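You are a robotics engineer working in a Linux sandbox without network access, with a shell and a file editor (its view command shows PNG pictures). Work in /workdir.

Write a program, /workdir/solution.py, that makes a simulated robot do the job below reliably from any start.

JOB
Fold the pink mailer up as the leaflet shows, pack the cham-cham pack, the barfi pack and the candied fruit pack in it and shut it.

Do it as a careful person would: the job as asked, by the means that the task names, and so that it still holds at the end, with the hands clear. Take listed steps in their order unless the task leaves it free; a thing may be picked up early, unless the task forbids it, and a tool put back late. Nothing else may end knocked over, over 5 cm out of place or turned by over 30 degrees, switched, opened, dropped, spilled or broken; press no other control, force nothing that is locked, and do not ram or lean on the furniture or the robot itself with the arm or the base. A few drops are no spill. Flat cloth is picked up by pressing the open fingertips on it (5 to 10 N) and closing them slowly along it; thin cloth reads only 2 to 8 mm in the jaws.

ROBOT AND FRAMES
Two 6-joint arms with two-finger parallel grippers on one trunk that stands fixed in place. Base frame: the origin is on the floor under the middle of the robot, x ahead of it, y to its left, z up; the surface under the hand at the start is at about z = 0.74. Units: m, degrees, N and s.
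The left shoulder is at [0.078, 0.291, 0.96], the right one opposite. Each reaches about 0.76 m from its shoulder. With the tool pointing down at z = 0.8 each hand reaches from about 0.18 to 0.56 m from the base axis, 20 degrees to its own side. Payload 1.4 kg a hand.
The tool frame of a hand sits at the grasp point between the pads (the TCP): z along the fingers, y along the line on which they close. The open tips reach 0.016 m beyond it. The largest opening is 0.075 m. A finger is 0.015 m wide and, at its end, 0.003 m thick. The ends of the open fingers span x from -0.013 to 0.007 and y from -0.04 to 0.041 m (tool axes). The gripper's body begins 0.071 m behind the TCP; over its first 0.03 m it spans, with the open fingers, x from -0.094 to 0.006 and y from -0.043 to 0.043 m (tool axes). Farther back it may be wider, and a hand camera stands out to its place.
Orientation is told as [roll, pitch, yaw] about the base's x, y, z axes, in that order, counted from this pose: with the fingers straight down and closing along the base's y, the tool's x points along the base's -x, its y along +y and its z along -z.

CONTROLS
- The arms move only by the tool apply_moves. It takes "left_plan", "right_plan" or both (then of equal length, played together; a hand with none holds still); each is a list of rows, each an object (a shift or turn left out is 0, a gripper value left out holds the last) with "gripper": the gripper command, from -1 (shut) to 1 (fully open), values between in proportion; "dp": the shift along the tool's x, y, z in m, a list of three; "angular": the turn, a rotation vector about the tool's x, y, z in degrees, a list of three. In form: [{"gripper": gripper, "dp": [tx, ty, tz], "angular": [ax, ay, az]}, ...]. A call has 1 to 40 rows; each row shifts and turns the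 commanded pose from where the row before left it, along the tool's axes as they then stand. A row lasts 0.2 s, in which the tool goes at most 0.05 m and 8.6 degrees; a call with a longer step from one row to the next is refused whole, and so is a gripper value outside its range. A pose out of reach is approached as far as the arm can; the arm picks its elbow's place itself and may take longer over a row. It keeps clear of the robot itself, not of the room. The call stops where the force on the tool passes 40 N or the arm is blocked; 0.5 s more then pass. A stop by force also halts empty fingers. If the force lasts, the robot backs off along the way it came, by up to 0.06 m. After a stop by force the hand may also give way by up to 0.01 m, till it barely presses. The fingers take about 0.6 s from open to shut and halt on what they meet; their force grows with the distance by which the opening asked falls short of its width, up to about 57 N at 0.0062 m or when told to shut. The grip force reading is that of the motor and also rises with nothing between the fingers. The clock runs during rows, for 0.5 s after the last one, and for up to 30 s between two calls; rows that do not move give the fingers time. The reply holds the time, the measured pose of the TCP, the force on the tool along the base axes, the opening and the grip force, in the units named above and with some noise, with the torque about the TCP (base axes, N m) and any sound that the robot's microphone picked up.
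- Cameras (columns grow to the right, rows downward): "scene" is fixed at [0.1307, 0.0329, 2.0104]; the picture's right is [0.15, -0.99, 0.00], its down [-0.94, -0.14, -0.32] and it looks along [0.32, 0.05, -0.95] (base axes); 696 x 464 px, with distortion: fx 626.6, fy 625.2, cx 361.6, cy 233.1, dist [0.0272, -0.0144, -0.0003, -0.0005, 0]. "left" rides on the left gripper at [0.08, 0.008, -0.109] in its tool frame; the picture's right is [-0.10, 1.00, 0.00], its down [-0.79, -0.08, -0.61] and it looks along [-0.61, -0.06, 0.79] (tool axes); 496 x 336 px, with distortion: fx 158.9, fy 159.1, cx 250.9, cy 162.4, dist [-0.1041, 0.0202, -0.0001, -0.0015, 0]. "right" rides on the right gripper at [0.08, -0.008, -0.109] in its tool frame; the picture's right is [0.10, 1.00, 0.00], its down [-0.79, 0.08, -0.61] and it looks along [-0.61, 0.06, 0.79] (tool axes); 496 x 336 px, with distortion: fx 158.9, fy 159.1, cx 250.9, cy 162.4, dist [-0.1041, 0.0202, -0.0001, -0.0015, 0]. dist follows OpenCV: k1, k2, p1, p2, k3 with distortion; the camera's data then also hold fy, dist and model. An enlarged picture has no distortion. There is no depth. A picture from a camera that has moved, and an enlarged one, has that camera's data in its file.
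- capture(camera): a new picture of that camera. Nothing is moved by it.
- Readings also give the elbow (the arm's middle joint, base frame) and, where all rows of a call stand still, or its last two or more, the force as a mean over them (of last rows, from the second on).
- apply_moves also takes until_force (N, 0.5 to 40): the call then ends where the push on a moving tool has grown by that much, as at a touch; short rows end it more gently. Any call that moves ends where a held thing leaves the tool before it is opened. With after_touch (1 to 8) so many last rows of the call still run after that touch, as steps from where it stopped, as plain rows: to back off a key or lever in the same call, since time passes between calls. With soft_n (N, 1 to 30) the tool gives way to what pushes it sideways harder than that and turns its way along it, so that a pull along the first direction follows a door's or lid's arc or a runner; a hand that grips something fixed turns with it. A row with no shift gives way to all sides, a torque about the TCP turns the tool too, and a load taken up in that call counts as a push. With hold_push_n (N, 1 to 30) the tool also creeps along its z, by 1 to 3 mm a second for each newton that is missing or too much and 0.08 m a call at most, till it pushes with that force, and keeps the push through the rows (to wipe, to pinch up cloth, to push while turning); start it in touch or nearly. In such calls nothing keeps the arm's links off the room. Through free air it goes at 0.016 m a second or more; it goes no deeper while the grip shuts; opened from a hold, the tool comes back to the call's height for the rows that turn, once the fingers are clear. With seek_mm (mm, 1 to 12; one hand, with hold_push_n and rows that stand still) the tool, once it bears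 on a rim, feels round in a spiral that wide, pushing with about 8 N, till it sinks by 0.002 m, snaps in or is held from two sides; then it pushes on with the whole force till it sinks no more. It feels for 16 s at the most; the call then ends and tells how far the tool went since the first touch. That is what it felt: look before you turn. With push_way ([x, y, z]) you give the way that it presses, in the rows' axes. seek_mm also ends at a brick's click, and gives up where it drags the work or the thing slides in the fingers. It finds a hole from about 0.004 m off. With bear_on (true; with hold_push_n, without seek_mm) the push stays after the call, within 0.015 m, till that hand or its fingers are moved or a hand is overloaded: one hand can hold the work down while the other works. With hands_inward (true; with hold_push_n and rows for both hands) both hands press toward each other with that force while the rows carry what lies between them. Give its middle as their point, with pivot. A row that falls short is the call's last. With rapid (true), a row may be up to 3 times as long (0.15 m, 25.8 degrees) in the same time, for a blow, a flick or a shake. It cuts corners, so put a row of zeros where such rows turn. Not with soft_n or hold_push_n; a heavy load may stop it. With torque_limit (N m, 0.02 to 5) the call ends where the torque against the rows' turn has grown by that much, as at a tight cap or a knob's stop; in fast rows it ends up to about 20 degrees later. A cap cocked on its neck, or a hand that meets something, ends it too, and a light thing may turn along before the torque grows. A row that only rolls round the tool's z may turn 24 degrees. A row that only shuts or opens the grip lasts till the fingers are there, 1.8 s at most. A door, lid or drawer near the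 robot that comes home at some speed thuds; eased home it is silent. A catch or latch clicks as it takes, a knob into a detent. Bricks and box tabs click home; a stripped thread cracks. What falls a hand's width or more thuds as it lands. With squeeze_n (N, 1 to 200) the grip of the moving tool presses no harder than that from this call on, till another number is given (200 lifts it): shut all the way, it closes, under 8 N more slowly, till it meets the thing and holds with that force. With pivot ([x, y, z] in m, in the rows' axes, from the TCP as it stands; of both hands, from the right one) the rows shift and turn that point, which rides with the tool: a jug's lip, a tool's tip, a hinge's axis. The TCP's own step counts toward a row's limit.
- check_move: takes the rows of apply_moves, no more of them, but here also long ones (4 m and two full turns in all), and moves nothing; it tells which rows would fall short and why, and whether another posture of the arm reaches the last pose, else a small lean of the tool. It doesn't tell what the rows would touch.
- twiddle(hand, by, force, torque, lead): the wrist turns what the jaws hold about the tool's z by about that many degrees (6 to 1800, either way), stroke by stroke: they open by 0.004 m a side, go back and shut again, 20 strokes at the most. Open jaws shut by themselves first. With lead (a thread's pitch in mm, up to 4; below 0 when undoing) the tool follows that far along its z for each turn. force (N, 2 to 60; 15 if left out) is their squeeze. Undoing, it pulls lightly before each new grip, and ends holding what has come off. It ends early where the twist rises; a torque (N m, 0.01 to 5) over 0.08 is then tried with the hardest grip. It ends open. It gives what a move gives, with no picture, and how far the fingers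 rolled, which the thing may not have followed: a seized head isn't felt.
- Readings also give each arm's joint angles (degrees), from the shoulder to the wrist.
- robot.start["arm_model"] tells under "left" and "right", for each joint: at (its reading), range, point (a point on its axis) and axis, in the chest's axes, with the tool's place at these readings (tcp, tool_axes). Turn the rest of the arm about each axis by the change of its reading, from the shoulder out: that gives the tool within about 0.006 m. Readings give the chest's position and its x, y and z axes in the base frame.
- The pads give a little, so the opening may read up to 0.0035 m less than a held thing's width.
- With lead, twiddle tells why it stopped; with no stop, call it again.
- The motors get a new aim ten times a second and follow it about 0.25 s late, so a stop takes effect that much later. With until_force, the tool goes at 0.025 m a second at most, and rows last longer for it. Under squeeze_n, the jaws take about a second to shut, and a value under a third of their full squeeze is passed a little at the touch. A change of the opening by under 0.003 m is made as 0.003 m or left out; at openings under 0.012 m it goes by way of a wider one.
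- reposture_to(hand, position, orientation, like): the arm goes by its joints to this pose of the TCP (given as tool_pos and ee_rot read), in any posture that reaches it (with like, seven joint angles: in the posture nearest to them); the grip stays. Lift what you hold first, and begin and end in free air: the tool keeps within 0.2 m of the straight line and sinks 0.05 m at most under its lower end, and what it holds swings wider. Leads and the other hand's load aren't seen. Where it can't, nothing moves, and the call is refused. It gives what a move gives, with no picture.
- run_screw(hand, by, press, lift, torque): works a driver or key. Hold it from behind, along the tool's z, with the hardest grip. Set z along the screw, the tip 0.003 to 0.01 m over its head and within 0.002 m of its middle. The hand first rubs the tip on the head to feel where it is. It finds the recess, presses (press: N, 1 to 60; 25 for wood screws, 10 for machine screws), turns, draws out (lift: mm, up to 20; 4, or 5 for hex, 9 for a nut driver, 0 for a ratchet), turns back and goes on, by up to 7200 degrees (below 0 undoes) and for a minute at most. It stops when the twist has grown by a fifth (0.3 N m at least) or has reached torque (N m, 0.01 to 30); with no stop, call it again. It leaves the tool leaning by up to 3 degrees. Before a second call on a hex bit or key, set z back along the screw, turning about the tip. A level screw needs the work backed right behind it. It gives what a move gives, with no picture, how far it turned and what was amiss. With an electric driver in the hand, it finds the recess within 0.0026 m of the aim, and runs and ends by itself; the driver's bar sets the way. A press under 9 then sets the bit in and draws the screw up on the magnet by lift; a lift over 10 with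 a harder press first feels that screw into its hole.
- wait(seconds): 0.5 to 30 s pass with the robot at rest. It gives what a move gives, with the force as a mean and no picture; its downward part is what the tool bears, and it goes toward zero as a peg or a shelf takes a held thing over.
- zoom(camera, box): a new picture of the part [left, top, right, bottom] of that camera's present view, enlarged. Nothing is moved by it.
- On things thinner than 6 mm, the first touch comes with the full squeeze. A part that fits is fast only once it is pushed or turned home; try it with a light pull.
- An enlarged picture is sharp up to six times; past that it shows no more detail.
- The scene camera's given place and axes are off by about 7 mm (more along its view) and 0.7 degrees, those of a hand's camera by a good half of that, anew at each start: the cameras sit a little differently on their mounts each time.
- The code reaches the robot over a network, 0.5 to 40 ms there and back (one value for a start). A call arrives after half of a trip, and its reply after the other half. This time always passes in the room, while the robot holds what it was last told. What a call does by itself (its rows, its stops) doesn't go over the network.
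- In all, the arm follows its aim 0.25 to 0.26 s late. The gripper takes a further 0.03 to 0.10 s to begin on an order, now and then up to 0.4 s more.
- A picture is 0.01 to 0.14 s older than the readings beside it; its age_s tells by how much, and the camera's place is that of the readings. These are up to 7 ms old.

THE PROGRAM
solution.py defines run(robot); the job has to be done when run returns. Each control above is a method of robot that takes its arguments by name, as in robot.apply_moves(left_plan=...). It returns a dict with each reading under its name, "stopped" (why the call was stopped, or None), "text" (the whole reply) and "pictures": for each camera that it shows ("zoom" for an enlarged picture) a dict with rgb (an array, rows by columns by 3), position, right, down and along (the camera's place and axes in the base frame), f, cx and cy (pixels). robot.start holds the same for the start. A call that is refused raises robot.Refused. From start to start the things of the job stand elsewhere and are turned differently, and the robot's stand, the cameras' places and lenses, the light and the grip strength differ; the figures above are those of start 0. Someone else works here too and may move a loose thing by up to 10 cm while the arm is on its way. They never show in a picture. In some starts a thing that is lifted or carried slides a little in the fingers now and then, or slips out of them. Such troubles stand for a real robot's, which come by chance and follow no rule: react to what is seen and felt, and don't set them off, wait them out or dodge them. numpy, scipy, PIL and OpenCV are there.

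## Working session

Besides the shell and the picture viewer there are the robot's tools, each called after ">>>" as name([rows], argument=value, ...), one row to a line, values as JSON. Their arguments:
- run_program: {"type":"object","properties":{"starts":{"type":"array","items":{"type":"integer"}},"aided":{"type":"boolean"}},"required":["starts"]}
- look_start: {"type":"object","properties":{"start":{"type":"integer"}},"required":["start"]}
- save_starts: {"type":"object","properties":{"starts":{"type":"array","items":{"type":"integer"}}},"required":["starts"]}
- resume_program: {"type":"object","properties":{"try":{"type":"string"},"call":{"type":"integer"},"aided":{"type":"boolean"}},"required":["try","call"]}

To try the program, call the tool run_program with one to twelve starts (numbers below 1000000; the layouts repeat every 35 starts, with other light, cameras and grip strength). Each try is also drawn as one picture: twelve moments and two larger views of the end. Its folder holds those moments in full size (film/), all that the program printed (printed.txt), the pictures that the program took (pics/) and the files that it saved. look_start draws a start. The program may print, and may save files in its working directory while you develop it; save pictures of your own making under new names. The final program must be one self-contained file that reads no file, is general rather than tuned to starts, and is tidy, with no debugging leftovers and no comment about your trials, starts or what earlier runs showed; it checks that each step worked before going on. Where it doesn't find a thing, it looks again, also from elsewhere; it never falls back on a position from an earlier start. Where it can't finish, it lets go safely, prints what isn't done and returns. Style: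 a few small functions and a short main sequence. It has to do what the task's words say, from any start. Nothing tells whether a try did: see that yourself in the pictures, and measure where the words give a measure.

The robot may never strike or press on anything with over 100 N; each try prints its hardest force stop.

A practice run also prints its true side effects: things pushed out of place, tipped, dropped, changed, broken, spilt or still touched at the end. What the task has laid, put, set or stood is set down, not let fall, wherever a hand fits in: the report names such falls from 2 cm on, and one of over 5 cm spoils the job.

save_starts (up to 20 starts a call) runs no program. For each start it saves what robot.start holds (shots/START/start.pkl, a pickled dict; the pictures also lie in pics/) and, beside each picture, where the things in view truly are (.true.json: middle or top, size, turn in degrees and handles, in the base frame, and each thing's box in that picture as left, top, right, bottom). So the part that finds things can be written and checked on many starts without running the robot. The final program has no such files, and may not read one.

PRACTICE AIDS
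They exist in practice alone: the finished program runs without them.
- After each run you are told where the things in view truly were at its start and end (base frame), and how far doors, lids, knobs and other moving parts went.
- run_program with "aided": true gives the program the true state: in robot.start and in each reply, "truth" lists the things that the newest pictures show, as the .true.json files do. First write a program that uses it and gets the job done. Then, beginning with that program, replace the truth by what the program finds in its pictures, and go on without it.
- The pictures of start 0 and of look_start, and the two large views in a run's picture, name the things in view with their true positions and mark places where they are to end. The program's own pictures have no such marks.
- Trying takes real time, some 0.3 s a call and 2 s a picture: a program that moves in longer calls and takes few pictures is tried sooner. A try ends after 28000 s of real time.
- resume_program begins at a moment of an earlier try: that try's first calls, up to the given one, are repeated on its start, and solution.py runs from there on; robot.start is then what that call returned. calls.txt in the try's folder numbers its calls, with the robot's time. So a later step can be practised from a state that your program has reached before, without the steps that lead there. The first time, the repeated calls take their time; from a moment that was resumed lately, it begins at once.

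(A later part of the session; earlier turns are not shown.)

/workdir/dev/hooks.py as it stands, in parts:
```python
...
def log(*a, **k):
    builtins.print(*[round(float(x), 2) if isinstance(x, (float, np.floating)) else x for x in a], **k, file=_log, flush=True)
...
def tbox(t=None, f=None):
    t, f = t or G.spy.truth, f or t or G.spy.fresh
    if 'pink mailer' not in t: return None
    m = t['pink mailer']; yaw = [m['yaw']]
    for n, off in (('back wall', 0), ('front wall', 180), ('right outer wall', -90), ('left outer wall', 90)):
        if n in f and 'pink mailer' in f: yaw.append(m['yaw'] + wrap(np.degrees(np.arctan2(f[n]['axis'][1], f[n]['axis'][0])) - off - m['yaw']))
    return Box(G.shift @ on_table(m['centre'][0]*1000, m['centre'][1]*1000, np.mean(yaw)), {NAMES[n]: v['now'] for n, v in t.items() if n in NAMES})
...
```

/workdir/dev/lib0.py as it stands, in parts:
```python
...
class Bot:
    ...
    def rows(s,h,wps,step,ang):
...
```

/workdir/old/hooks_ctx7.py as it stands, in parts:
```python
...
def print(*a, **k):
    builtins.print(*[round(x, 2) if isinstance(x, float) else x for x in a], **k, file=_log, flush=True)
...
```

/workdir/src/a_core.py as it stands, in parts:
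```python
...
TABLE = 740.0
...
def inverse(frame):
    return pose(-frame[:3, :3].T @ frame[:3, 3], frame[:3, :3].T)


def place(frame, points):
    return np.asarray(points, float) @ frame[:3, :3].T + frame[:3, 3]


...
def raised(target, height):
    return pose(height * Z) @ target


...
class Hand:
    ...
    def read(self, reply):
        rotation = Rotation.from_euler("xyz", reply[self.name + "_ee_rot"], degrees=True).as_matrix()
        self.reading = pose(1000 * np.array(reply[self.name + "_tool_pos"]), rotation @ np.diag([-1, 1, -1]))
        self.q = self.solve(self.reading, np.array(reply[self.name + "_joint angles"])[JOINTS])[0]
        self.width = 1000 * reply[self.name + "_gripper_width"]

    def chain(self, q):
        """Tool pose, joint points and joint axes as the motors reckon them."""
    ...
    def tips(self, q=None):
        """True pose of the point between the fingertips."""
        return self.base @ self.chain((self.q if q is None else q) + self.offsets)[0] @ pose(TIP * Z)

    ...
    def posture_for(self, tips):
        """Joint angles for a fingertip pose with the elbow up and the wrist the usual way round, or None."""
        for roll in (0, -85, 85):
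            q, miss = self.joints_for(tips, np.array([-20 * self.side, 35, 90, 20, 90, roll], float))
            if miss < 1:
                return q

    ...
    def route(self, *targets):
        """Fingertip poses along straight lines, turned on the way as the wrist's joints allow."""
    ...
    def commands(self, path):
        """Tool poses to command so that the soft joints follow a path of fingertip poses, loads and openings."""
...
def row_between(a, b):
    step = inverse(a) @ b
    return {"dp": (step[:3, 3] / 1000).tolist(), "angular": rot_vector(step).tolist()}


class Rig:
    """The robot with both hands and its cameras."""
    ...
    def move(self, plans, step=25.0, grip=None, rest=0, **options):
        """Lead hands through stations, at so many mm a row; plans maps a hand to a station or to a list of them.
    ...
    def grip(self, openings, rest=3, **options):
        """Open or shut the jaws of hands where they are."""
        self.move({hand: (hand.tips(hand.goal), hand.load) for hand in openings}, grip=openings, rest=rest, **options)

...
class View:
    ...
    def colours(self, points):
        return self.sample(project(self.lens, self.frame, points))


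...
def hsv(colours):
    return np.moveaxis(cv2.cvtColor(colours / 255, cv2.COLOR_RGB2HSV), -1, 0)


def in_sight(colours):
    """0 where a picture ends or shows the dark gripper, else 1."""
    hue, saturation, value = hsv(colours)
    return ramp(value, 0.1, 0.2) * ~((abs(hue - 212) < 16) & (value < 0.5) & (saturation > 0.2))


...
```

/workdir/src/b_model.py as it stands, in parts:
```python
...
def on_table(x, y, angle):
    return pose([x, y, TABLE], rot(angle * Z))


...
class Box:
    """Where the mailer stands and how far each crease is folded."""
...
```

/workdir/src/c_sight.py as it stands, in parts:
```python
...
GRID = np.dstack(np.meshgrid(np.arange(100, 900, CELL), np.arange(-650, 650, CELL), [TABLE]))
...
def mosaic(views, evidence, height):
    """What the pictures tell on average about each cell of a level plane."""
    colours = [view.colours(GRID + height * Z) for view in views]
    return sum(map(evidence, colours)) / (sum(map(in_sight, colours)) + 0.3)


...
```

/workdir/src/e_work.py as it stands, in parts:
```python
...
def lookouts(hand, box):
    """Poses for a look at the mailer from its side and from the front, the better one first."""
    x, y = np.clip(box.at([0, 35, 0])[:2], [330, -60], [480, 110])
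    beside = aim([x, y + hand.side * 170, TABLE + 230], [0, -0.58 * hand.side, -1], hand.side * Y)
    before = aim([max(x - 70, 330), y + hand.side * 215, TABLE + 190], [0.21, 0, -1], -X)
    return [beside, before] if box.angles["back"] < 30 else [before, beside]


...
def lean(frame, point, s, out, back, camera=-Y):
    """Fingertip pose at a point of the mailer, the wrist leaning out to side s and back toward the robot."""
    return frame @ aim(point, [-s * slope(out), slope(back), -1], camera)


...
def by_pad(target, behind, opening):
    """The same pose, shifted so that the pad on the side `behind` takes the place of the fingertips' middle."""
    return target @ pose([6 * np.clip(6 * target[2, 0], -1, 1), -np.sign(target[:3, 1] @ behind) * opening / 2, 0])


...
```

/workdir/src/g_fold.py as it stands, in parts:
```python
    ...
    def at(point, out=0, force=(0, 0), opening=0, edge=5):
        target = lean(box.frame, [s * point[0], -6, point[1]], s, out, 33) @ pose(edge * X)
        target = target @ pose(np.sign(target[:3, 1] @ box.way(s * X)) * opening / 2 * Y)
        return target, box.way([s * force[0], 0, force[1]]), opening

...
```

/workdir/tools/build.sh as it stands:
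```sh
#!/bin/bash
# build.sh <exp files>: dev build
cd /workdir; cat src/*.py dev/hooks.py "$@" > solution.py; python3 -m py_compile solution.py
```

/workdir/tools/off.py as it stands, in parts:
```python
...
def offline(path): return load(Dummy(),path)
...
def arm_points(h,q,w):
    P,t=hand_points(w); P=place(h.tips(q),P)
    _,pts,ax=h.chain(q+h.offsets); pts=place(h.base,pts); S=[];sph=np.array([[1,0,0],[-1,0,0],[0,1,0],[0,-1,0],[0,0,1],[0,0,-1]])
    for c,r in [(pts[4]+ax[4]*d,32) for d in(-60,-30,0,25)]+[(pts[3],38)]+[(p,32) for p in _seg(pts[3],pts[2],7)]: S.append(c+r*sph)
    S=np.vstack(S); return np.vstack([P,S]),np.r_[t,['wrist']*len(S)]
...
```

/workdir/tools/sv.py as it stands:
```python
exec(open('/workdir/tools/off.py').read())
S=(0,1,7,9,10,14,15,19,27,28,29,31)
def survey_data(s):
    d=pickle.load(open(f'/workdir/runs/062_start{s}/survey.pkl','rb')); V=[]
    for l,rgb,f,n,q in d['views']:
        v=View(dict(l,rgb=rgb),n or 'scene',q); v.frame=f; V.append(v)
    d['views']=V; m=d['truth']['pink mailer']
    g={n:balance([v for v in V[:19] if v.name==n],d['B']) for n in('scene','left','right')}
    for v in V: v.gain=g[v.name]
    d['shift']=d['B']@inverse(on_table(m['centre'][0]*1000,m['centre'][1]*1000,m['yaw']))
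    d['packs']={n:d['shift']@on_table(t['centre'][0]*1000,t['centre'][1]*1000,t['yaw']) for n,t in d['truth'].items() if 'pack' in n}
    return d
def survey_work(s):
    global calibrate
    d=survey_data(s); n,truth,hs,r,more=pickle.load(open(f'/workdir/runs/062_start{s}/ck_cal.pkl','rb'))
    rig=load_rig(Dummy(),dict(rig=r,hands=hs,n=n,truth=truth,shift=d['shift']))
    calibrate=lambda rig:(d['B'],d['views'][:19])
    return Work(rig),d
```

```bash
cd /workdir; grep -l click runs/0[45]*/log.txt | tr '\n' ' '; grep -B1 -A1 click runs/04[3-6]*/log.txt | cut -c1-170 | sed -E 's/F[0-9]+ //; s/[lr][fb]e[0-9]+ //g' | head -30; awk '/CHECKPOINT pack_all/,/#290/' runs/063_start9/log.txt | sed -E 's/F[0-9]+ //; s/[lr][fb]e[0-9]+ //g; s/B90 L-?[0-9]+ ro90//' | cut -c1-230; head -32 runs/063_start9/log.txt | cut -c1-150
```

```text
runs/041_start34/log.txt runs/042_start34/log.txt runs/043_start34/log.txt runs/045_start34/log.txt runs/046_start34/log.txt runs/043_start34/log.txt-#156 Loff l[-201.8   -7.7   90.3] e[-1.8  0.3  0.3] r0.5 w30 r[117.7 -43.2  97.5] e[-2.3  1.8  2.5] r0.5 w30 [384 7 741 y-91 t0] 
runs/043_start34/log.txt:#158 clicked r[ 73.9 -22.   60. ] e[-9.6 -2.  -1. ] r2.5 w0 [384 7 741 y-91 t0] B38 lt1 ri73 ro58 rt46
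runs/043_start34/log.txt-#159 off l[-199.7   -5.2   90.1] e[-1.8  0.6  0.1] r0.4 w30 r[ 99.5 -46.3  90.7] e[-0.5 -1.3  0.7] r0.2 w0 [384 7 741 y-91 t0] B38 lfe9
--
runs/043_start34/log.txt-#174 done l[-117.6  -42.4   98.1] e[2.4 2.6 3.1] r1.0 w30 r[237.8 -42.7 169.9] e[-0.6  0.1 -0.1] r0.2 w30 [411 65 747 y-92 t3] B39 lfe9
runs/043_start34/log.txt:#176 clicked l[-83.2 -30.6  38.7] e[  0.3 -10.6 -22.3] r2.4 w0 [381 64 741 y-95 t0] B39 li2 lw1 lo9 lt3 rfe72
runs/043_start34/log.txt-#177 off l[-100.9  -45.6   89.6] e[-0.9 -0.6 -0.4] r0.1 w0 r[297.9 -62.3 170.2] e[-0.2  0.7  0.2] r0.2 w30 [381 63 746 y-95 t3] B39 lfe
--
runs/045_start34/log.txt-#170 28 [89.6, 78.8, 100.3] tab u80.70 z1.88 w28.2 [ 89.4 -11.6  11.4]
runs/045_start34/log.txt:  TEXT 171 heard: click
runs/045_start34/log.txt-#171 feel [90.2, 79.6, 100.8] tab u82.02 z1.71 w8.8 [87.2 -9.8 10.5]
--
runs/046_start34/log.txt-#197 feel [90.3, 74.4, 105.1] tab u81.23 z2.29 w9.9 [-85.7 -11.7  12.2]
runs/046_start34/log.txt:  TEXT 201 heard: click
runs/046_start34/log.txt-#201 pressed [89.5, 92.6, 86.7] tab u80.77 z0.26 w0.0 [-82.   -7.   60.7]
CHECKPOINT pack_all call 234 t 502.6 cpu17
TRY put_in cham-cham pack
#235 t505 pick_up:1006 r[269 -75 85] e[0 1 2] r0 w75.1 | [371 -3 y-86]  rt80 ri99 lw-1 lo90 lt70 li108
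PACK #236 cham- agreed 0.92 [313 -276 y164] err [-1.7  2.7 -0.5]
#237 t507 pick_up:1015 r[269 -77 12] e[0 -1 -1] r0 w67.0 | [371 -3 y-86]  rt80 ri99 lw-1 lo90 lt70 li108
#238 t510 pick_up:1016 r[269 -77 10] e[0 -2 -3] r1 w44.4 | [371 -3 y-86]  rt80 ri99 lw-1 lo90 lt70 li108
#239 t511 pick_up:1017 r[269 -77 31] e[0 -2 -2] r0 w44.4 | [371 -3 y-86]  rt80 ri99 lw-1 lo90 lt70 li108
#240 t517 put_in:1120 r[9 -19 95] e[0 -5 -4] r1 w44.4 | [371 -3 y-86]  rt80 ri99 lw-1 lo90 lt70 li108
#241 t520 put_in:1122 r[11 9 21] e[2 -2 -2] r1 w44.4 | [371 -3 y-86]  rt80 ri99 lw-1 lo90 lt70 li64
#242 t521 put_in:1123 r[10 15 22] e[0 0 -1] r0 w51.6 | [368 -3 y-87] B89 L-1 ro90 rt80 ri99 lw-1 lo90 lt70 li64
#243 t524 put_in:1124 r[137 -35 123] e[-2 3 3] r1 w51.6 | [368 -3 y-87] B89 L-1 ro90 rt80 ri99 lw-1 lo90 lt52 li64
#244 t528 look:854 l[-217 -17 192] e[1 0 2] r0 w0.0 r[210 -39 189] e[-1 2 -1] r0 w0.0 | [368 -3 y-87] B89 L-1 ro90 rt80 ri99 lw-1 lo51 lt52 li64
LOOK #246 agreed 0.78 [372 -3 y-87] moved [-0.7 -2.   0. ] err [-0.1  4.  -0.5] cpu0.2  chamin[11. 13. 15.]y1 barf[382. 317. 750.]y-22 cand[ 447. -298.  750.]y144
#247 t532 look:854 l[-169 53 228] e[0 2 -2] r0 w0.0 r[171 35 229] e[1 4 -1] r0 w0.0 | [368 -3 y-87] B89 L-1 ro90 rt80 ri99 lw-1 lo51 lt52 li64
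LOOK #249 agreed 0.72 [371 -3 y-87] moved [-0.5 -3.   0. ] err [ 0.1  3.  -0.5] cpu0.4  chamin[11. 13. 15.]y1 barf[382. 317. 750.]y-22 cand[ 447. -298.  750.]y144
PACK #249 cham- agreed 0.34 [387 -18 y-87] err [ 5.3  4.6 -1.2]
TRY put_in barfi pack
#250 t536 pick_up:1006 l[-338 37 79] e[-1 -2 0] r0 w74.8 | [368 -3 y-87] B89 L-1 ro90 rt80 ri99 lw-1 lo51 lt52 li64
PACK #251 barfi agreed 0.73 [388 318 y156] err [ 4.5  3.  -2. ]
#252 t538 pick_up:1006 l[-320 36 80] e[0 -1 1] r0 w74.8 | [368 -3 y-87] B89 L-1 ro90 rt80 ri99 lw-1 lo51 lt52 li64
PACK #253 barfi agreed 0.79 [388 316 y157] err [ 5.7  1.4 -1. ]
#254 t540 pick_up:1015 l[-318 37 9] e[0 -1 0] r0 w61.8 | [368 -3 y-87] B89 L-1 ro90 rt80 ri99 lw-1 lo51 lt52 li64
#255 t544 pick_up:1016 l[-318 36 8] e[0 -2 -1] r0 w39.7 | [368 -3 y-87] B89 L-1 ro90 rt80 ri99 lw-1 lo51 lt52 li64
#256 t544 pick_up:1017 l[-317 40 30] e[0 2 1] r0 w38.3 | [368 -3 y-87] B89 L-1 ro90 rt80 ri99 lw-1 lo51 lt52 li64
  STOP 257 stopped in row 1 (left hand): the held thing left the tool; the commanded pose is now the measured one
#258 t550 put_in:1120 l[-29 -4 96] e[0 2 1] r0 w0.0 | [368 -3 y-87] B89 L-1 ro90 rt80 ri99 lw-1 lo51 lt52 li64
FAILED put_in Failed the barfi pack is not in the jaws
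#259 t551 release:886 l[-29 -2 98] e[0 2 1] r0 w20.0 | [368 -3 y-87] B89 L-1 ro90 rt80 ri99 lw-1 lo51 lt52 li64
#260 t553 release:887 l[-43 -16 144] e[1 0 0] r0 w20.0 | [368 -3 y-87] B89 L-1 ro90 rt80 ri99 lw-1 lo51 lt52 li64
#261 t554 release:886 r[171 36 229] e[0 1 0] r0 w20.0 | [368 -3 y-87] B89 L-1 ro90 rt80 ri99 lw-1 lo51 lt52 li64
#262 t555 release:887 r[192 37 262] e[1 3 -2] r0 w20.0 | [368 -3 y-87] B89 L-1 ro90 rt80 ri99 lw-1 lo51 lt52 li64
#263 t559 look:854 l[-219 -18 193] e[-1 1 3] r1 w0.0 r[209 -43 192] e[-2 1 2] r0 w0.0 | [368 -3 y-87] B89 L-1 ro90 rt80 ri99 lw-1 lo51 lt52 li64
LOOK #265 agreed 0.78 [372 -1 y-88] moved [-1.8  0.5 -0.2] err [-1.6  3.5 -0.8] cpu0.3  chamin[11. 13. 15.]y1 barf[381. 317. 750.]y-22 cand[ 447. -298.  750.]y144
#266 t564 look:854 l[-168 48 227] e[1 0 -3] r0 w0.0 r[174 30 227] e[4 1 -3] r0 w0.0 | [368 -3 y-87] B89 L-1 ro90 rt80 ri99 lw-1 lo51 lt52 li64
LOOK #268 agreed 0.73 [372 -1 y-88] moved [-1.8  0.5 -0.2] err [-1.6  3.5 -0.8] cpu0.4  chamin[11. 13. 15.]y1 barf[381. 317. 750.]y-22 cand[ 447. -298.  750.]y144
PACK #268 barfi agreed -0.97 [392 45 y-92] err [ 111.6 -248.3   20.5]
#269 t568 hunt:866 l[-255 -25 200] e[0 -1 0] r0 w0.0 r[245 -52 202] e[1 1 2] r1 w0.0 | [368 -3 y-87] B89 L-1 ro90 rt80 ri99 lw-1 lo51 lt52 li64
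PACK #272 barfi agreed 0.86 [387 321 y160] err [4.3 5.7 2. ]
TRY put_in barfi pack
#273 t571 pick_up:1006 l[-323 35 77] e[-1 -2 -2] r0 w75.1 | [368 -3 y-87] B89 L-1 ro90 rt80 ri99 lw-1 lo51 lt52 li64
PACK #274 barfi agreed 0.78 [387 319 y159] err [4.9 3.9 1. ]
#275 t572 pick_up:1015 l[-320 35 10] e[0 -2 1] r0 w62.1 | [368 -3 y-87] B89 L-1 ro90 rt80 ri99 lw-1 lo51 lt52 li64
#276 t576 pick_up:1016 l[-319 34 8] e[2 -3 -1] r1 w39.4 | [368 -3 y-87] B89 L-1 ro90 rt80 ri99 lw-1 lo51 lt52 li64
#277 t577 pick_up:1017 l[-318 37 30] e[2 0 1] r1 w39.4 | [368 -3 y-87] B89 L-1 ro90 rt80 ri99 lw-1 lo51 lt52 li64
#278 t582 put_in:1120 l[-31 -8 92] e[0 -3 -3] r1 w39.4 | [368 -3 y-87] B89 L-1 ro90 rt80 ri99 lw-1 lo51 lt52 li64
#279 t584 put_in:1122 l[-27 4 54] e[2 -6 12] r1 w39.7 | [370 -1 y-88] B89 L-1 ro90 rt80 ri99 lw-1 lo50 lt55 li66
#280 t586 put_in:1123 l[-26 4 55] e[3 -6 13] r1 w46.7 | [370 -1 y-88] B89 L-1 ro90 rt80 ri99 lw-1 lo50 lt55 li66
#281 t589 put_in:1124 l[-158 -33 117] e[0 0 2] r1 w46.7 | [370 -1 y-88] B89 L-1 ro90 rt80 ri99 lw-1 lo50 lt55 li66
#282 t593 look:854 l[-218 -24 190] e[-1 1 0] r0 w0.0 r[212 -43 190] e[0 -1 0] r0 w0.0 | [370 -1 y-88] B89 L-1 ro90 rt80 ri99 lw-1 lo50 lt55 li66
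LOOK #284 agreed 0.72 [373 1 y-89] moved [-2.   1.5 -1.4] err [-1.8  2.9 -1.1] cpu0.2  chamin[12. 14. 15.]y1 barfin[-30.   2.  55.]y10t31 cand[ 447. -298.  750.]y144
#285 t597 look:854 l[-169 43 230] e[1 0 0] r0 w0.0 r[172 31 228] e[2 1 -2] r0 w0.0 | [370 -1 y-88] B89 L-1 ro90 rt80 ri99 lw-1 lo50 lt55 li66
LOOK #287 agreed 0.65 [373 0 y-88] moved [-1.5  1.8 -1. ] err [-1.3  3.2 -0.7] cpu0.4  chamin[12. 14. 15.]y1 barfin[-30.   2.  55.]y10t31 cand[ 447. -298.  750.]y144
PACK #287 barfi agreed -0.13 [382 44 y-93] err [-12.2  13.  -15. ]
#288 t602 hunt:866 l[-253 -31 202] e[-1 0 2] r0 w0.0 r[248 -51 201] e[1 -1 1] r0 w0.0 | [370 -1 y-88] B89 L-1 ro90 rt80 ri99 lw-1 lo50 lt55 li66
PACK #291 barfi agreed 0.12 [389 29 y92] err [  3.2  17.4 -10. ]
#292 t603 hunt:866 l[-331 42 198] e[-1 1 -2] r0 w0.0 r[332 15 199] e[2 -3 -1] r0 w0.0 | [370 -1 y-88] B89 L-1 ro90 rt80 ri99 lw-1 lo50 lt55 li66
PACK #295 barfi agreed 0.83 [520 666 y48] err [-591.8  277.8   36. ]
TRY put_in barfi pack
FAILED put_in Failed there is no room to grip the barfi pack
#296 t605 release:886 l[-330 43 198] e[0 0 0] r0 w20.0 | [370 -1 y-88] B89 L-1 ro90 rt80 ri99 lw-1 lo50 lt55 li66
#297 t606 release:887 l[-330 43 237] e[1 0 -2] r0 w20.0 | [370 -1 y-88] B89 L-1 ro90 rt80 ri99 lw-1 lo50 lt55 li66
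#298 t608 release:886 r[333 14 200] e[1 -2 0] r0 w20.0 | [370 -1 y-88] B89 L-1 ro90 rt80 ri99 lw-1 lo50 lt55 li66
#299 t609 release:887 r[333 14 239] e[1 -2 0] r0 w20.0 | [370 -1 y-88] B89 L-1 ro90 rt80 ri99 lw-1 lo50 lt55 li66
#300 t611 look:854 l[-217 -25 195] e[2 -2 5] r0 w0.0 r[210 -43 191] e[-1 -3 1] r0 w0.0 | [370 -1 y-88] B89 L-1 ro90 rt80 ri99 lw-1 lo50 lt55 li66
LOOK #302 agreed 0.73 [373 -2 y-88] moved [ 2.2 -0.5  0.1] err [ 1.   2.6 -0.6] cpu0.3  chamin[12. 14. 15.]y1 barfin[-30.   2.  55.]y10t31 cand[ 447. -298.  750.]y144
#303 t615 look:854 l[-170 46 229] e[1 1 -1] r0 w0.0 r[170 32 228] e[1 1 -2] r0 w0.0 | [370 -1 y-88] B89 L-1 ro90 rt80 ri99 lw-1 lo50 lt55 li66
LOOK #305 agreed 0.64 [373 -1 y-88] moved [ 1.7 -0.2  0.1] err [ 0.5  2.9 -0.6] cpu0.4  chamin[12. 14. 15.]y1 barfin[-30.   2.  55.]y10t31 cand[ 447. -298.  750.]y144
PACK #305 barfi agreed -0.13 [384 43 y-96] err [-11.   15.3 -18.4]
#306 t620 hunt:866 l[-252 -32 201] e[1 -1 1] r0 w0.0 r[248 -50 200] e[1 0 0] r0 w0.0 | [370 -1 y-88] B89 L-1 ro90 rt80 ri99 lw-1 lo50 lt55 li66
PACK #309 barfi agreed 0.85 [523 668 y43] err [-593.7  280.8   31.5]
TRY put_in barfi pack
FAILED put_in Failed there is no room to grip the barfi pack
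#310 t621 release:886 l[-251 -33 201] e[1 -1 1] r0 w20.0 | [370 -1 y-88] B89 L-1 ro90 rt80 ri99 lw-1 lo50 lt55 li66
#311 t623 release:887 l[-252 -32 241] e[0 1 0] r0 w20.0 | [370 -1 y-88] B89 L-1 ro90 rt80 ri99 lw-1 lo50 lt55 li66
#312 t624 release:886 r[248 -50 200] e[0 0 0] r0 w20.0 | [370 -1 y-88] B89 L-1 ro90 rt80 ri99 lw-1 lo50 lt55 li66
#313 t625 release:887 r[249 -48 240] e[0 2 0] r0 w20.0 | [370 -1 y-88] B89 L-1 ro90 rt80 ri99 lw-1 lo50 lt55 li66
#314 t627 look:854 l[-217 -26 192] e[0 -2 2] r0 w0.0 r[212 -40 190] e[-1 0 0] r0 w0.0 | [370 -1 y-88] B89 L-1 ro90 rt80 ri99 lw-1 lo50 lt55 li66
LOOK #316 agreed 0.73 [373 -2 y-88] moved [ 0.2 -0.8  0. ] err [ 0.7  2.1 -0.6] cpu0.2  chamin[12. 14. 15.]y1 barfin[-30.   2.  55.]y10t31 cand[ 447. -298.  750.]y144
#317 t631 look:854 l[-169 46 228] e[0 2 -2] r0 w0.0 r[172 33 228] e[1 1 -2] r0 w0.0 | [370 -1 y-88] B89 L-1 ro90 rt80 ri99 lw-1 lo50 lt55 li66
LOOK #319 agreed 0.65 [373 -0 y-88] moved [-1.  0.  0.] err [-0.5  2.9 -0.6] cpu0.3  chamin[12. 14. 15.]y1 barfin[-30.   2.  55.]y10t31 cand[ 447. -298.  750.]y144
PACK #319 barfi agreed -0.14 [382 41 y-97] err [ -9.4  13.  -19.4]
#320 t636 hunt:866 l[-251 -29 202] e[1 1 2] r0 w0.0 r[247 -49 201] e[0 1 1] r0 w0.0 | [370 -1 y-88] B89 L-1 ro90 rt80 ri99 lw-1 lo50 lt55 li66
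PACK #323 barfi agreed 0.84 [522 668 y44] err [-594.2  279.8   32. ]
GIVEN UP 323 the barfi pack could not be put in | run:1776 > pack_all:1145
#324 t637 release:886 l[-250 -29 204] e[1 0 1] r0 w20.0 | [370 -1 y-88] B89 L-1 ro90 rt80 ri99 lw-1 lo50 lt55 li66
#325 t638 release:887 l[-251 -30 241] e[1 0 -1] r0 w20.0 | [370 -1 y-88] B89 L-1 ro90 rt80 ri99 lw-1 lo50 lt55 li66
#326 t640 release:886 r[247 -49 202] e[0 0 1] r0 w20.0 | [370 -1 y-88] B89 L-1 ro90 rt80 ri99 lw-1 lo50 lt55 li66
#327 t641 release:887 r[247 -50 241] e[0 0 -1] r0 w20.0 | [370 -1 y-88] B89 L-1 ro90 rt80 ri99 lw-1 lo50 lt55 li66
real 771.42 cpu 23.85
CAL [300 15 y-95] shift [-10.6  -2.1  -0. ] t 34.1 [array([ 0.6, -0.4,  1.1,  0.4,  0.8,  1.4]), array([-0.6, -0.5,  1.5,  1.3, -0.5, -3.9])]
PACK #32 cham- agreed 0.89 [336 -262 y74] err [ 2.4 -0.6  0. ]
PACK #32 barfi agreed 0.77 [437 321 y156] err [ 2.9  4.4 -2. ]
PACK #32 candi agreed 0.75 [445 -300 y52] err [ 0.8  2.7 -2. ]
SITES edge 175.0 front [375 0 y-65] ear [340 0 y-90] tray [385 0 y-90] turn [386.  19.]
CHECKPOINT make_room call 32 t 34.1 cpu6
TRY pull barfi pack left
#33 t41 slide:929 l[-319 113 41] e[0 -2 -1] r0 w0.0 | [300 15 y-95] 
#34 t42 slide:930 l[-319 115 22] e[0 -1 1] r0 w0.0 | [300 15 y-95] 
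#35 t44 slide:931 l[-315 62 23] e[0 -4 1] r1 w0.0 | [300 15 y-95] 
#36 t46 slide:933 l[-316 67 72] e[-1 1 1] r0 w0.0 | [300 15 y-95] 
#37 t50 look:854 l[-169 21 231] e[1 0 1] r0 w0.0 r[169 49 230] e[-1 0 0] r0 w0.0 | [300 15 y-95] 
LOOK #39 agreed 0.97 [302 16 y-95] moved [-1.5  1.5  0. ] err [-1.5  1.5 -0.3] cpu0.2  cham[ 337. -260.  752.]y-106 barf[382. 317. 750.]y-22 cand[ 447
PACK #39 barfi agreed 0.74 [387 335 y154] err [-2.4 18.5 -3.5]
TRY set_aside cham-cham pack [310 -275 y-16]
#40 t54 pick_up:1006 r[273 58 83] e[0 -1 0] r0 w75.1 | [300 15 y-95] 
PACK #41 cham- agreed 0.92 [335 -264 y74] err [ 4.4 -0.9 -0.5]
#42 t55 pick_up:1015 r[275 57 13] e[0 -1 0] r0 w67.0 | [300 15 y-95] 
#43 t59 pick_up:1016 r[276 55 11] e[1 -3 -2] r1 w44.4 | [300 15 y-95] 
#44 t60 pick_up:1017 r[275 58 33] e[0 0 0] r1 w44.4 | [300 15 y-95] 
#45 t65 set_aside:1032 r[288 32 53] e[0 -2 0] r0 w44.4 | [300 15 y-95] 
#46 t67 set_aside:1034 r[288 33 12] e[0 -1 -1] r0 w44.4 | [300 15 y-95] 
#47 t68 set_aside:1035 r[288 33 12] e[0 -1 -1] r0 w67.3 | [300 15 y-95] 
#48 t70 set_aside:1036 r[289 37 83] e[1 3 0] r1 w67.3 | [300 15 y-95] 
PACK #49 cham- agreed 0.92 [313 -276 y164] err [-1.9  2.7  0. ]
CHECKPOINT fold_front call 49 t 70.1 cpu8
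#50 t74 look:854 l[-171 23 230] e[0 0 0] r0 w0.0 r[166 51 229] e[-2 1 -1] r0 w0.0 | [300 15 y-95] 
LOOK #52 agreed 0.97 [302 17 y-95] moved [-1.   0.  -0.2] err [-2.5  1.5 -0.5] cpu0.2  cham[ 312. -273.  752.]y164 barf[382. 317. 750.]y-22 cand[ 447.
TRY drag
#53 t80 slide:929 l[-89 33 25] e[2 -3 1] r0 w0.0 r[85 2 26] e[-1 -1 1] r0 w0.0 | [300 15 y-95] 
#54 t81 slide:930 l[-90 32 4] e[1 -4 0] r1 w0.0 r[87 0 3] e[2 -3 -1] r1 w0.0 | [300 15 y-95] 
#55 t86 slide:931 l[-87 21 5] e[-2 -4 1] r1 w0.0 r[96 21 4] e[2 -2 -1] r0 w0.0 | [337 3 y-74] 
```

```bash
cd /workdir; cat > tools/dry.py <<'E'
exec(open('/workdir/tools/sv.py').read())
class DryRobot:
    start={}; Refused=KeyError; n=0; clock=0; truth={}; fresh={}
    def wait(s,**k): pass
STAT={}
def dry_play(rig,rows,**o):
    for steps in zip(*rows.values()):
        for h,s in zip(rows,steps): h.command,h.goal,h.lead,h.load,h.opening=s; h.q=h.goal; h.width=max(2,h.opening)
        pts={}
        for h in rig.hands:
            P,t=pts[h]=arm_points(h,h.q,h.width); mid=(abs(P[:,1])<260)&(P[:,2]<1000)
            def low(k,v): STAT[h.name[0]+k]=min(STAT.get(h.name[0]+k,1e9),v)
            if mid.any(): low('x',P[mid,0].min())
            low('z',P[(t!='tip')&(t!='finger'),2].min()-TABLE)
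            m=np.minimum(h.q-h.range[:,0],h.range[:,1]-h.q)
            for i in range(6):
                if m[i]<6: low(f'j{i+1}',m[i])
        if len(rows)==2 or 1:
            d=cKDTree(pts[rig.left][0]).query(pts[rig.right][0][::3])[0].min(); STAT['hh']=min(STAT.get('hh',1e9),d)
Rig.play=dry_play; Rig.move=_move0
def dry(work,action,*a):
    STAT.clear()
    for h in work.rig.hands: h.goal=h.q=h.posture_for(lookouts(h,work.box)[0]); h.command=h.chain(h.q)[0]; h.opening=h.width=0; h.load=np.zeros(6)
    try: action(work,*a); r='ok  '
    except Failed as e: r='FAIL '+str(e)[4:]+' '
    return r+' '.join(f'{k}{v:.0f}' for k,v in sorted(STAT.items()) if not(k[1]=='x' and v>200 or k[1]=='z' and v>35 or k=='hh' and v>40))
E
cat > tools/t5.py <<'E'
exec(open('/workdir/tools/dry.py').read())
w,d=survey_work(14); w.rig.robot=DryRobot()
for x in (325,345,370,395,420):
  for yaw in (-60,-68,-76,-84,-92):
    w.box=Box(on_table(x,0,yaw),{'front':10}); a=dry(w,pry_front)
    w.box=Box(on_table(x,0,yaw),{'front':18}); print(x,yaw,a,'|',dry(w,push_front))
E
time python3 tools/t5.py
```

```text
325 -60 ok  rx173 | ok  hh29 lx188 rx129
325 -68 ok  rx167 | ok  hh29 lx199 rx111
325 -76 ok  rx164 | ok  hh29 rx98
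325 -84 ok  rx164 | ok  hh29 rx89
325 -92 ok  rx165 | ok  hh29 rx83
345 -60 ok  rj46 rx193 | ok  hh29 rx148
345 -68 ok  rx187 | ok  hh29 rx129
345 -76 ok  rx184 | ok  hh29 rx115
345 -84 ok  rx184 | ok  hh29 rx106
345 -92 ok  rx185 | ok  hh29 rx100
370 -60 ok  rj40 | ok  hh29 rx172
370 -68 ok  rj45 | ok  hh29 rx152
370 -76 ok   | ok  hh29 rx137
370 -84 ok   | ok  hh29 rx127
370 -92 ok   | ok  hh29 rx121
395 -60 FAIL right hand cannot reach [360. -72. 762.]  | ok  hh29 rx197
395 -68 ok  rj4-1 | ok  hh29 rx175
395 -76 ok  rj45 | ok  hh29 rx160
395 -84 ok   | ok  hh29 rx149
395 -92 ok   | ok  hh29 rx142
420 -60 FAIL right hand cannot reach [384. -73. 760.]  | ok  hh29
420 -68 FAIL right hand cannot reach [376. -66. 762.]  | ok  hh29 rx200
420 -76 ok  rj4-3 | ok  hh29 rx183
420 -84 ok  rj45 | ok  hh29 rx171
420 -92 ok   | ok  hh29 rx164
real	0m33.839s
user	0m32.239s
sys	0m0.226s
```

```bash
cd /workdir; cat > dev/x1.py <<'E'
RESUME, UNTIL = ('063_start9', 'fold_right_side'), 'pack_all'
def tab(tag, s):
    b=tbox(); p=place(inverse(b.frame),b.at([s*212.3,0,1.5],('inner',s)))
    log('TAB',tag,[b.angles[n,s] for n in('outer','top','inner')],f'u{s*p[0]:.2f} z{p[2]:.2f}')
def hook_tab(rig, hand, high, low):
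    s=-hand.side; high=raised(high,4); low=raised(low,-4)
    rig.move({hand: high}, rest=1)
    rig.grip({hand: 0}, rest=4); tab('full',s)
    for n in ((6,10,14) if s>0 else (10,10)):
        rig.move({hand: hand.tips(hand.goal)}, grip={hand: 18}, rest=2); tab('open',s)
        rig.move({hand: high}, rest=1)
        rig.grip({hand: 0}, rest=5, squeeze_n=n); tab(f'shut {n}',s)
        rig.move({hand: [(high, -n * Z), (low, -1.6*n * Z)]}, step=3, rest=1); tab('stroked',s)
        rig.move({hand: low})
    rig.grip({hand: 24}, rest=2, squeeze_n=200); tab('open',s)
    if s<0: probe(rig)
    return True
def probe(rig):
    h=rig.right
    for x,yaw in ((325,-50),(325,-56),(325,-62),(325,-68),(345,-60),(345,-68),(345,-76),(370,-76),(370,-90)):
        f=on_table(x,0,yaw); T=by_pad(lean(f,[18,-119,1.75],1,33,27,X),f[:3,:3]@-Y,26)
        path=h.route(raised(T,100),T); cmds=[h.command]+[c[0] for c in h.commands([(p,np.zeros(6),26) for p in path])]
        r=rig.robot.check_move(right_plan=[row_between(a,b) for a,b in zip(cmds,cmds[1:])])
        log('PROBE',x,yaw,h.chain(h.posture_for(T))[1][3:5].round().tolist(),r['text'][:260].replace('\n',' '))
E
tools/build.sh dev/x1.py
```

```text
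(no output)
```

>>> resume_program(try="063_start9", call=165, aided=true)

```text
start 9: the program ran to its end; ended at 460 s after 48 calls; force stops 0; side effects: none; picture: runs/064_start9/film.png
truly, at the start (base frame, m): pink mailer middle [0.311, 0.017, 0.741], turned -95.0 degrees; cham-cham pack middle [0.348, -0.258, 0.752], turned -106.0 degrees; pink mailer inside top [0.315, 0.017, 0.743], turned -95.0 degrees; barfi pack middle [0.443, 0.32, 0.75], turned -22.0 degrees; candied fruit pack middle [0.458, -0.296, 0.75], turned 144.0 degrees; pink mailer left wall top middle [0.323, 0.167, 0.741], turned to -0.0 degrees (shut 90.0, open 0.0); pink mailer left inner wall middle [0.326, 0.198, 0.741], turned to -0.0 degrees (shut 90.0, open 0.0); pink mailer left outer wall middle [0.32, 0.135, 0.741], turned to -0.0 degrees (shut 90.0, open 0.0); pink mailer left back ear middle [0.398, 0.118, 0.741], turned to 0.0 degrees (shut 90.0, open 0.0); pink mailer right inner wall middle [0.296, -0.163, 0.741], turned to -0.0 degrees (shut 90.0, open 0.0); pink mailer right wall top middle [0.299, -0.132, 0.741], turned to -0.0 degrees (shut 90.0, open 0.0); pink mailer right back ear middle [0.381, -0.096, 0.741], turned to 0.0 degrees (shut 90.0, open 0.0); pink mailer right outer wall middle [0.301, -0.1, 0.741], turned to -0.0 degrees (shut 90.0, open 0.0); pink mailer right lid wing middle [0.462, -0.093, 0.741], turned to 0.0 degrees (shut 90.0, open 0.0); pink mailer left front ear middle [0.241, 0.131, 0.741], turned to -0.0 degrees (shut 90.0, open 0.0); pink mailer left lid wing middle [0.478, 0.102, 0.741], turned to 0.0 degrees (shut 90.0, open 0.0)
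truly, at the end (base frame, m): pink mailer middle [0.377, 0.001, 0.741], turned -86.0 degrees; cham-cham pack middle [0.323, -0.271, 0.752], turned 164.0 degrees; pink mailer inside top [0.381, 0.001, 0.743], turned -86.0 degrees; barfi pack middle [0.393, 0.319, 0.75], turned -22.0 degrees; candied fruit pack middle [0.458, -0.296, 0.75], turned 144.0 degrees; pink mailer left lid wing middle [0.424, 0.103, 0.85], turned to -1.4 degrees (shut 90.0, open 0.0); pink mailer right wall top middle [0.384, -0.084, 0.8], turned to 85.5 degrees (shut 90.0, open 0.0); pink mailer right front ear middle [0.354, -0.086, 0.77], turned to 89.4 degrees (shut 90.0, open 0.0); pink mailer left front ear middle [0.342, 0.084, 0.77], turned to 87.8 degrees (shut 90.0, open 0.0); pink mailer right lid wing middle [0.437, -0.093, 0.85], turned to 0.3 degrees (shut 90.0, open 0.0); pink mailer right inner wall middle [0.383, -0.08, 0.772], turned to 93.8 degrees (shut 90.0, open 0.0); pink mailer right outer wall middle [0.384, -0.087, 0.771], turned to 89.5 degrees (shut 90.0, open 0.0); pink mailer left back ear middle [0.4, 0.089, 0.769], turned to 86.9 degrees (shut 90.0, open 0.0); pink mailer lid middle [0.43, 0.005, 0.849], turned to -0.5 degrees (shut 90.0, open 0.0); pink mailer right back ear middle [0.413, -0.082, 0.769], turned to 89.4 degrees (shut 90.0, open 0.0); pink mailer left outer wall middle [0.369, 0.118, 0.742], turned to 0.5 degrees (shut 90.0, open 0.0)
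truly, parts that move: pink mailer left wall top turns from 90 (shut) to 0 (open) degrees: -0 at the start, -0 to 0.2 on the way, 0.1 at the end; pink mailer left inner wall turns from 90 (shut) to 0 (open) degrees: -0 at the start, -0 to -0 on the way, 0 at the end; pink mailer left outer wall turns from 90 (shut) to 0 (open) degrees: -0 at the start, -0 to 7.5 on the way, 0.5 at the end; pink mailer left back ear turns from 90 (shut) to 0 (open) degrees: 0 at the start, 0 to 162 on the way, 86.9 at the end; pink mailer right inner wall turns from 90 (shut) to 0 (open) degrees: -0 at the start, -0 to 111.4 on the way, 93.8 at the end; pink mailer right wall top turns from 90 (shut) to 0 (open) degrees: -0 at the start, -0 to 94.8 on the way, 85.5 at the end; pink mailer right back ear turns from 90 (shut) to 0 (open) degrees: 0 at the start, 0 to 161.6 on the way, 89.4 at the end; pink mailer right outer wall turns from 90 (shut) to 0 (open) degrees: -0 at the start, -0.2 to 90.4 on the way, 89.5 at the end
given up: right hand out of reach, approached as far as the arm can: row 1 (row 1: the arm would meet the robot's body; short by 0.035 m and 6.0 deg
```

```bash
cd /workdir; awk '/roll_side:1406/,0' runs/064_start9/log.txt | sed -E 's/F[0-9]+ //; s/[lr][fb]e[0-9]+ //g; s/\| \[.*//' | cut -c1-200;  awk '/CHECKPOINT fold_right_side/,/LOOK/' runs/064_start9/log.txt | cut -c1-100 | head -4
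```

```text
#190 t423 roll_side:1406 r[81 -8 17] e[-3 -2 1] r1 w24.6 
#191 t424 hook_tab:1788 r[81 -7 20] e[-5 -1 -3] r1 w24.4 
#192 t426 hook_tab:1789 r[87 -7 20] e[0 -1 -3] r1 w8.4 
TAB full [90.0, 68.7, 111.4] u82.07 z2.97
#193 t427 hook_tab:1791 r[85 -6 23] e[-2 -1 0] r1 w18.6 
TAB open [89.3, 69.7, 101.7] u73.11 z3.71
#194 t428 hook_tab:1792 r[85 -6 23] e[-2 -1 0] r1 w18.6 
#195 t431 hook_tab:1793 r[86 -6 23] e[0 -1 0] r1 w9.3 
TAB shut 6 [90.0, 70.1, 110.0] u82.01 z2.81
  TEXT 196 heard: click
#196 t433 hook_tab:1794 r[86 -9 5] e[0 -3 -2] r1 w9.3 
TAB stroked [90.0, 82.9, 97.5] u81.96 z1.34
#197 t435 hook_tab:1795 r[86 -7 7] e[1 -1 0] r0 w9.3 
#198 t436 hook_tab:1791 r[88 -6 7] e[2 -1 0] r0 w18.3 
TAB open [89.6, 82.4, 96.9] u80.84 z1.46
#199 t437 hook_tab:1792 r[87 -6 23] e[2 0 0] r0 w18.3 
#200 t439 hook_tab:1793 r[86 -4 25] e[0 2 2] r0 w8.7 
TAB shut 10 [90.0, 82.5, 97.9] u81.97 z1.39
#201 t442 hook_tab:1794 r[88 -10 14] e[2 -4 7] r1 w8.7 
TAB stroked [90.2, 82.5, 97.9] u81.97 z1.37
#202 t444 hook_tab:1795 r[86 -4 22] e[1 2 15] r1 w8.7 
#203 t445 hook_tab:1791 r[88 -7 8] e[3 -1 1] r1 w17.7 
TAB open [89.6, 82.1, 97.1] u80.74 z1.49
#204 t446 hook_tab:1792 r[86 -5 24] e[0 0 1] r0 w17.7 
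#205 t449 hook_tab:1793 r[86 -5 25] e[0 1 1] r0 w9.3 
TAB shut 14 [90.3, 82.5, 97.9] u81.97 z1.36
  TEXT 206 right hand out of reach, approached as far as the arm can: row 9 (row 9: the arm would meet the robot's body; short by 0.009 m and 2.0 degrees)
  TEXT 207 right hand out of reach, approached as far as the arm can: row 1 (row 1: the arm would meet the robot's body; short by 0.018 m and 3.0 degrees)
  TEXT 208 right hand out of reach, approached as far as the arm can: row 1 (row 1: the arm would meet the robot's body; short by 0.027 m and 4.0 degrees)
  TEXT 209 right hand out of reach, approached as far as the arm can: row 1 (row 1: the arm would meet the robot's body; short by 0.035 m and 6.0 degrees)
#209 t453 hook_tab:1794 r[86 -12 10] e[0 0 0] r0 w9.3 
GIVEN UP 209 right hand out of reach, approached as far as the arm can: row 1 (row 1: the arm would meet the robot's body; short by 0.035 m and 6.0 deg | run:1776 > fold_right_side:1451 > roll_side:14
#210 t454 release:886 l[-84 27 17] e[1 0 0] r0 w22.0 
#211 t456 release:887 l[-84 0 107] e[2 -1 1] r1 w22.0 
#212 t458 release:886 r[91 -12 8] e[4 -3 -1] r1 w29.3 
#213 t460 release:887 r[86 -30 104] e[-2 -1 0] r0 w29.3 
real 171.56 cpu 1.8
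CHECKPOINT fold_right_side call 165 t 369.9 cpu1
TRY raise_back
#166 t375 raise_back:1353 l[-84 76 67] e[1 -2 -2] r0 w36.0 | [341 1 y-89] F84 rfe92 rbe96 lfe92 lbe9
#167 t376 take_card:921 l[-83 77 28] e[2 -2 -1] r0 w36.0 | [341 1 y-89] F84 rfe92 rbe96 lfe92 lbe96 
```

```bash
cd /workdir; cat > tools/t6.py <<'E'
exec(open('/workdir/tools/sv.py').read())
ims=[]
L=[offline(f'063_start{s}/ck_make_room.pkl') for s in (9,34,14,19)]+[survey_work(s)[0] for s in (28,31,29,7)]
for w in L:
    rgb=np.zeros(GRID.shape); n=np.zeros(GRID.shape[:2])+.01
    for v in w.views: c=v.colours(GRID); k=in_sight(c); rgb+=c*k[...,None]; n+=k
    m=mosaic(w.views,bare,0)
    a=np.uint8(np.clip(rgb/n[...,None],0,255)); b=np.uint8(np.dstack([m*255]*3)); b[w.others,0]=200; c=np.uint8(np.dstack([np.clip(n*20,0,255)]*3))
    ims.append(np.hstack([cv2.resize(np.ascontiguousarray(i.transpose(1,0,2)[::-1,::-1,::-1]),None,fx=1.2,fy=1.2,interpolation=0) for i in (a,b,c)]))
    for blob in cv2.connectedComponentsWithStats(np.uint8(w.others))[2][1:]:
        p=GRID[blob[1]+blob[3]//2,blob[0]+blob[2]//2]
        if blob[4]<400 and p[1]>100 and p[1]<520 and p[0]<650:
            print(p[:2],blob[4],[(v.name[0],*(np.array(hsv(v.colours(p[None,None]))).ravel()*[1,100,100]).round().astype(int).tolist()) for v in w.views if v.colours(p[None,None]).sum()>0])
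    print()
cv2.imwrite('/workdir/view/a.jpg',np.vstack([np.hstack(ims[i:i+2]) for i in range(0,8,2)]))
E
python3 tools/t6.py
```

```text
[320. 380.] 25 [('l', 59, 7, 64), ('r', 78, 7, 62), ('r', 124, 7, 65), ('l', 95, 3, 61), ('l', 50, 6, 71), ('l', 205, 4, 85), ('r', 210, 40, 29), ('r', 99, 10, 58), ('r', 110, 6, 61), ('s', 46, 10, 78), ('l', 42, 11, 78), ('r', 129, 31, 37)]




[315. 475.] 100 [('s', 51, 6, 60), ('l', 233, 2, 57), ('r', 8, 2, 55), ('r', 183, 35, 55), ('l', 49, 4, 50), ('r', 211, 36, 25), ('r', 168, 23, 52), ('r', 182, 26, 52)]

[460. 455.] 195 [('s', 68, 13, 56), ('l', 85, 7, 58), ('l', 80, 7, 60), ('r', 132, 35, 31), ('r', 169, 7, 60), ('l', 194, 17, 57), ('l', 127, 7, 49), ('l', 184, 10, 77), ('r', 203, 47, 14), ('r', 104, 5, 60), ('r', 111, 4, 60)]
[350. 480.] 192 [('s', 66, 19, 57), ('l', 104, 6, 62), ('r', 161, 38, 53), ('l', 204, 30, 12), ('r', 159, 26, 55), ('r', 163, 28, 54), ('r', 167, 26, 52)]


[595. 285.] 40 [('s', 33, 11, 73), ('l', 42, 22, 58), ('r', 134, 26, 35), ('l', 42, 15, 65), ('r', 86, 5, 63), ('r', 133, 10, 56), ('l', 228, 27, 9), ('r', 108, 9, 48), ('l', 213, 60, 23), ('l', 167, 9, 3), ('r', 65, 8, 58), ('r', 216, 37, 8), ('l', 47, 15, 59), ('r', 152, 14, 45), ('r', 121, 5, 60)]
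```

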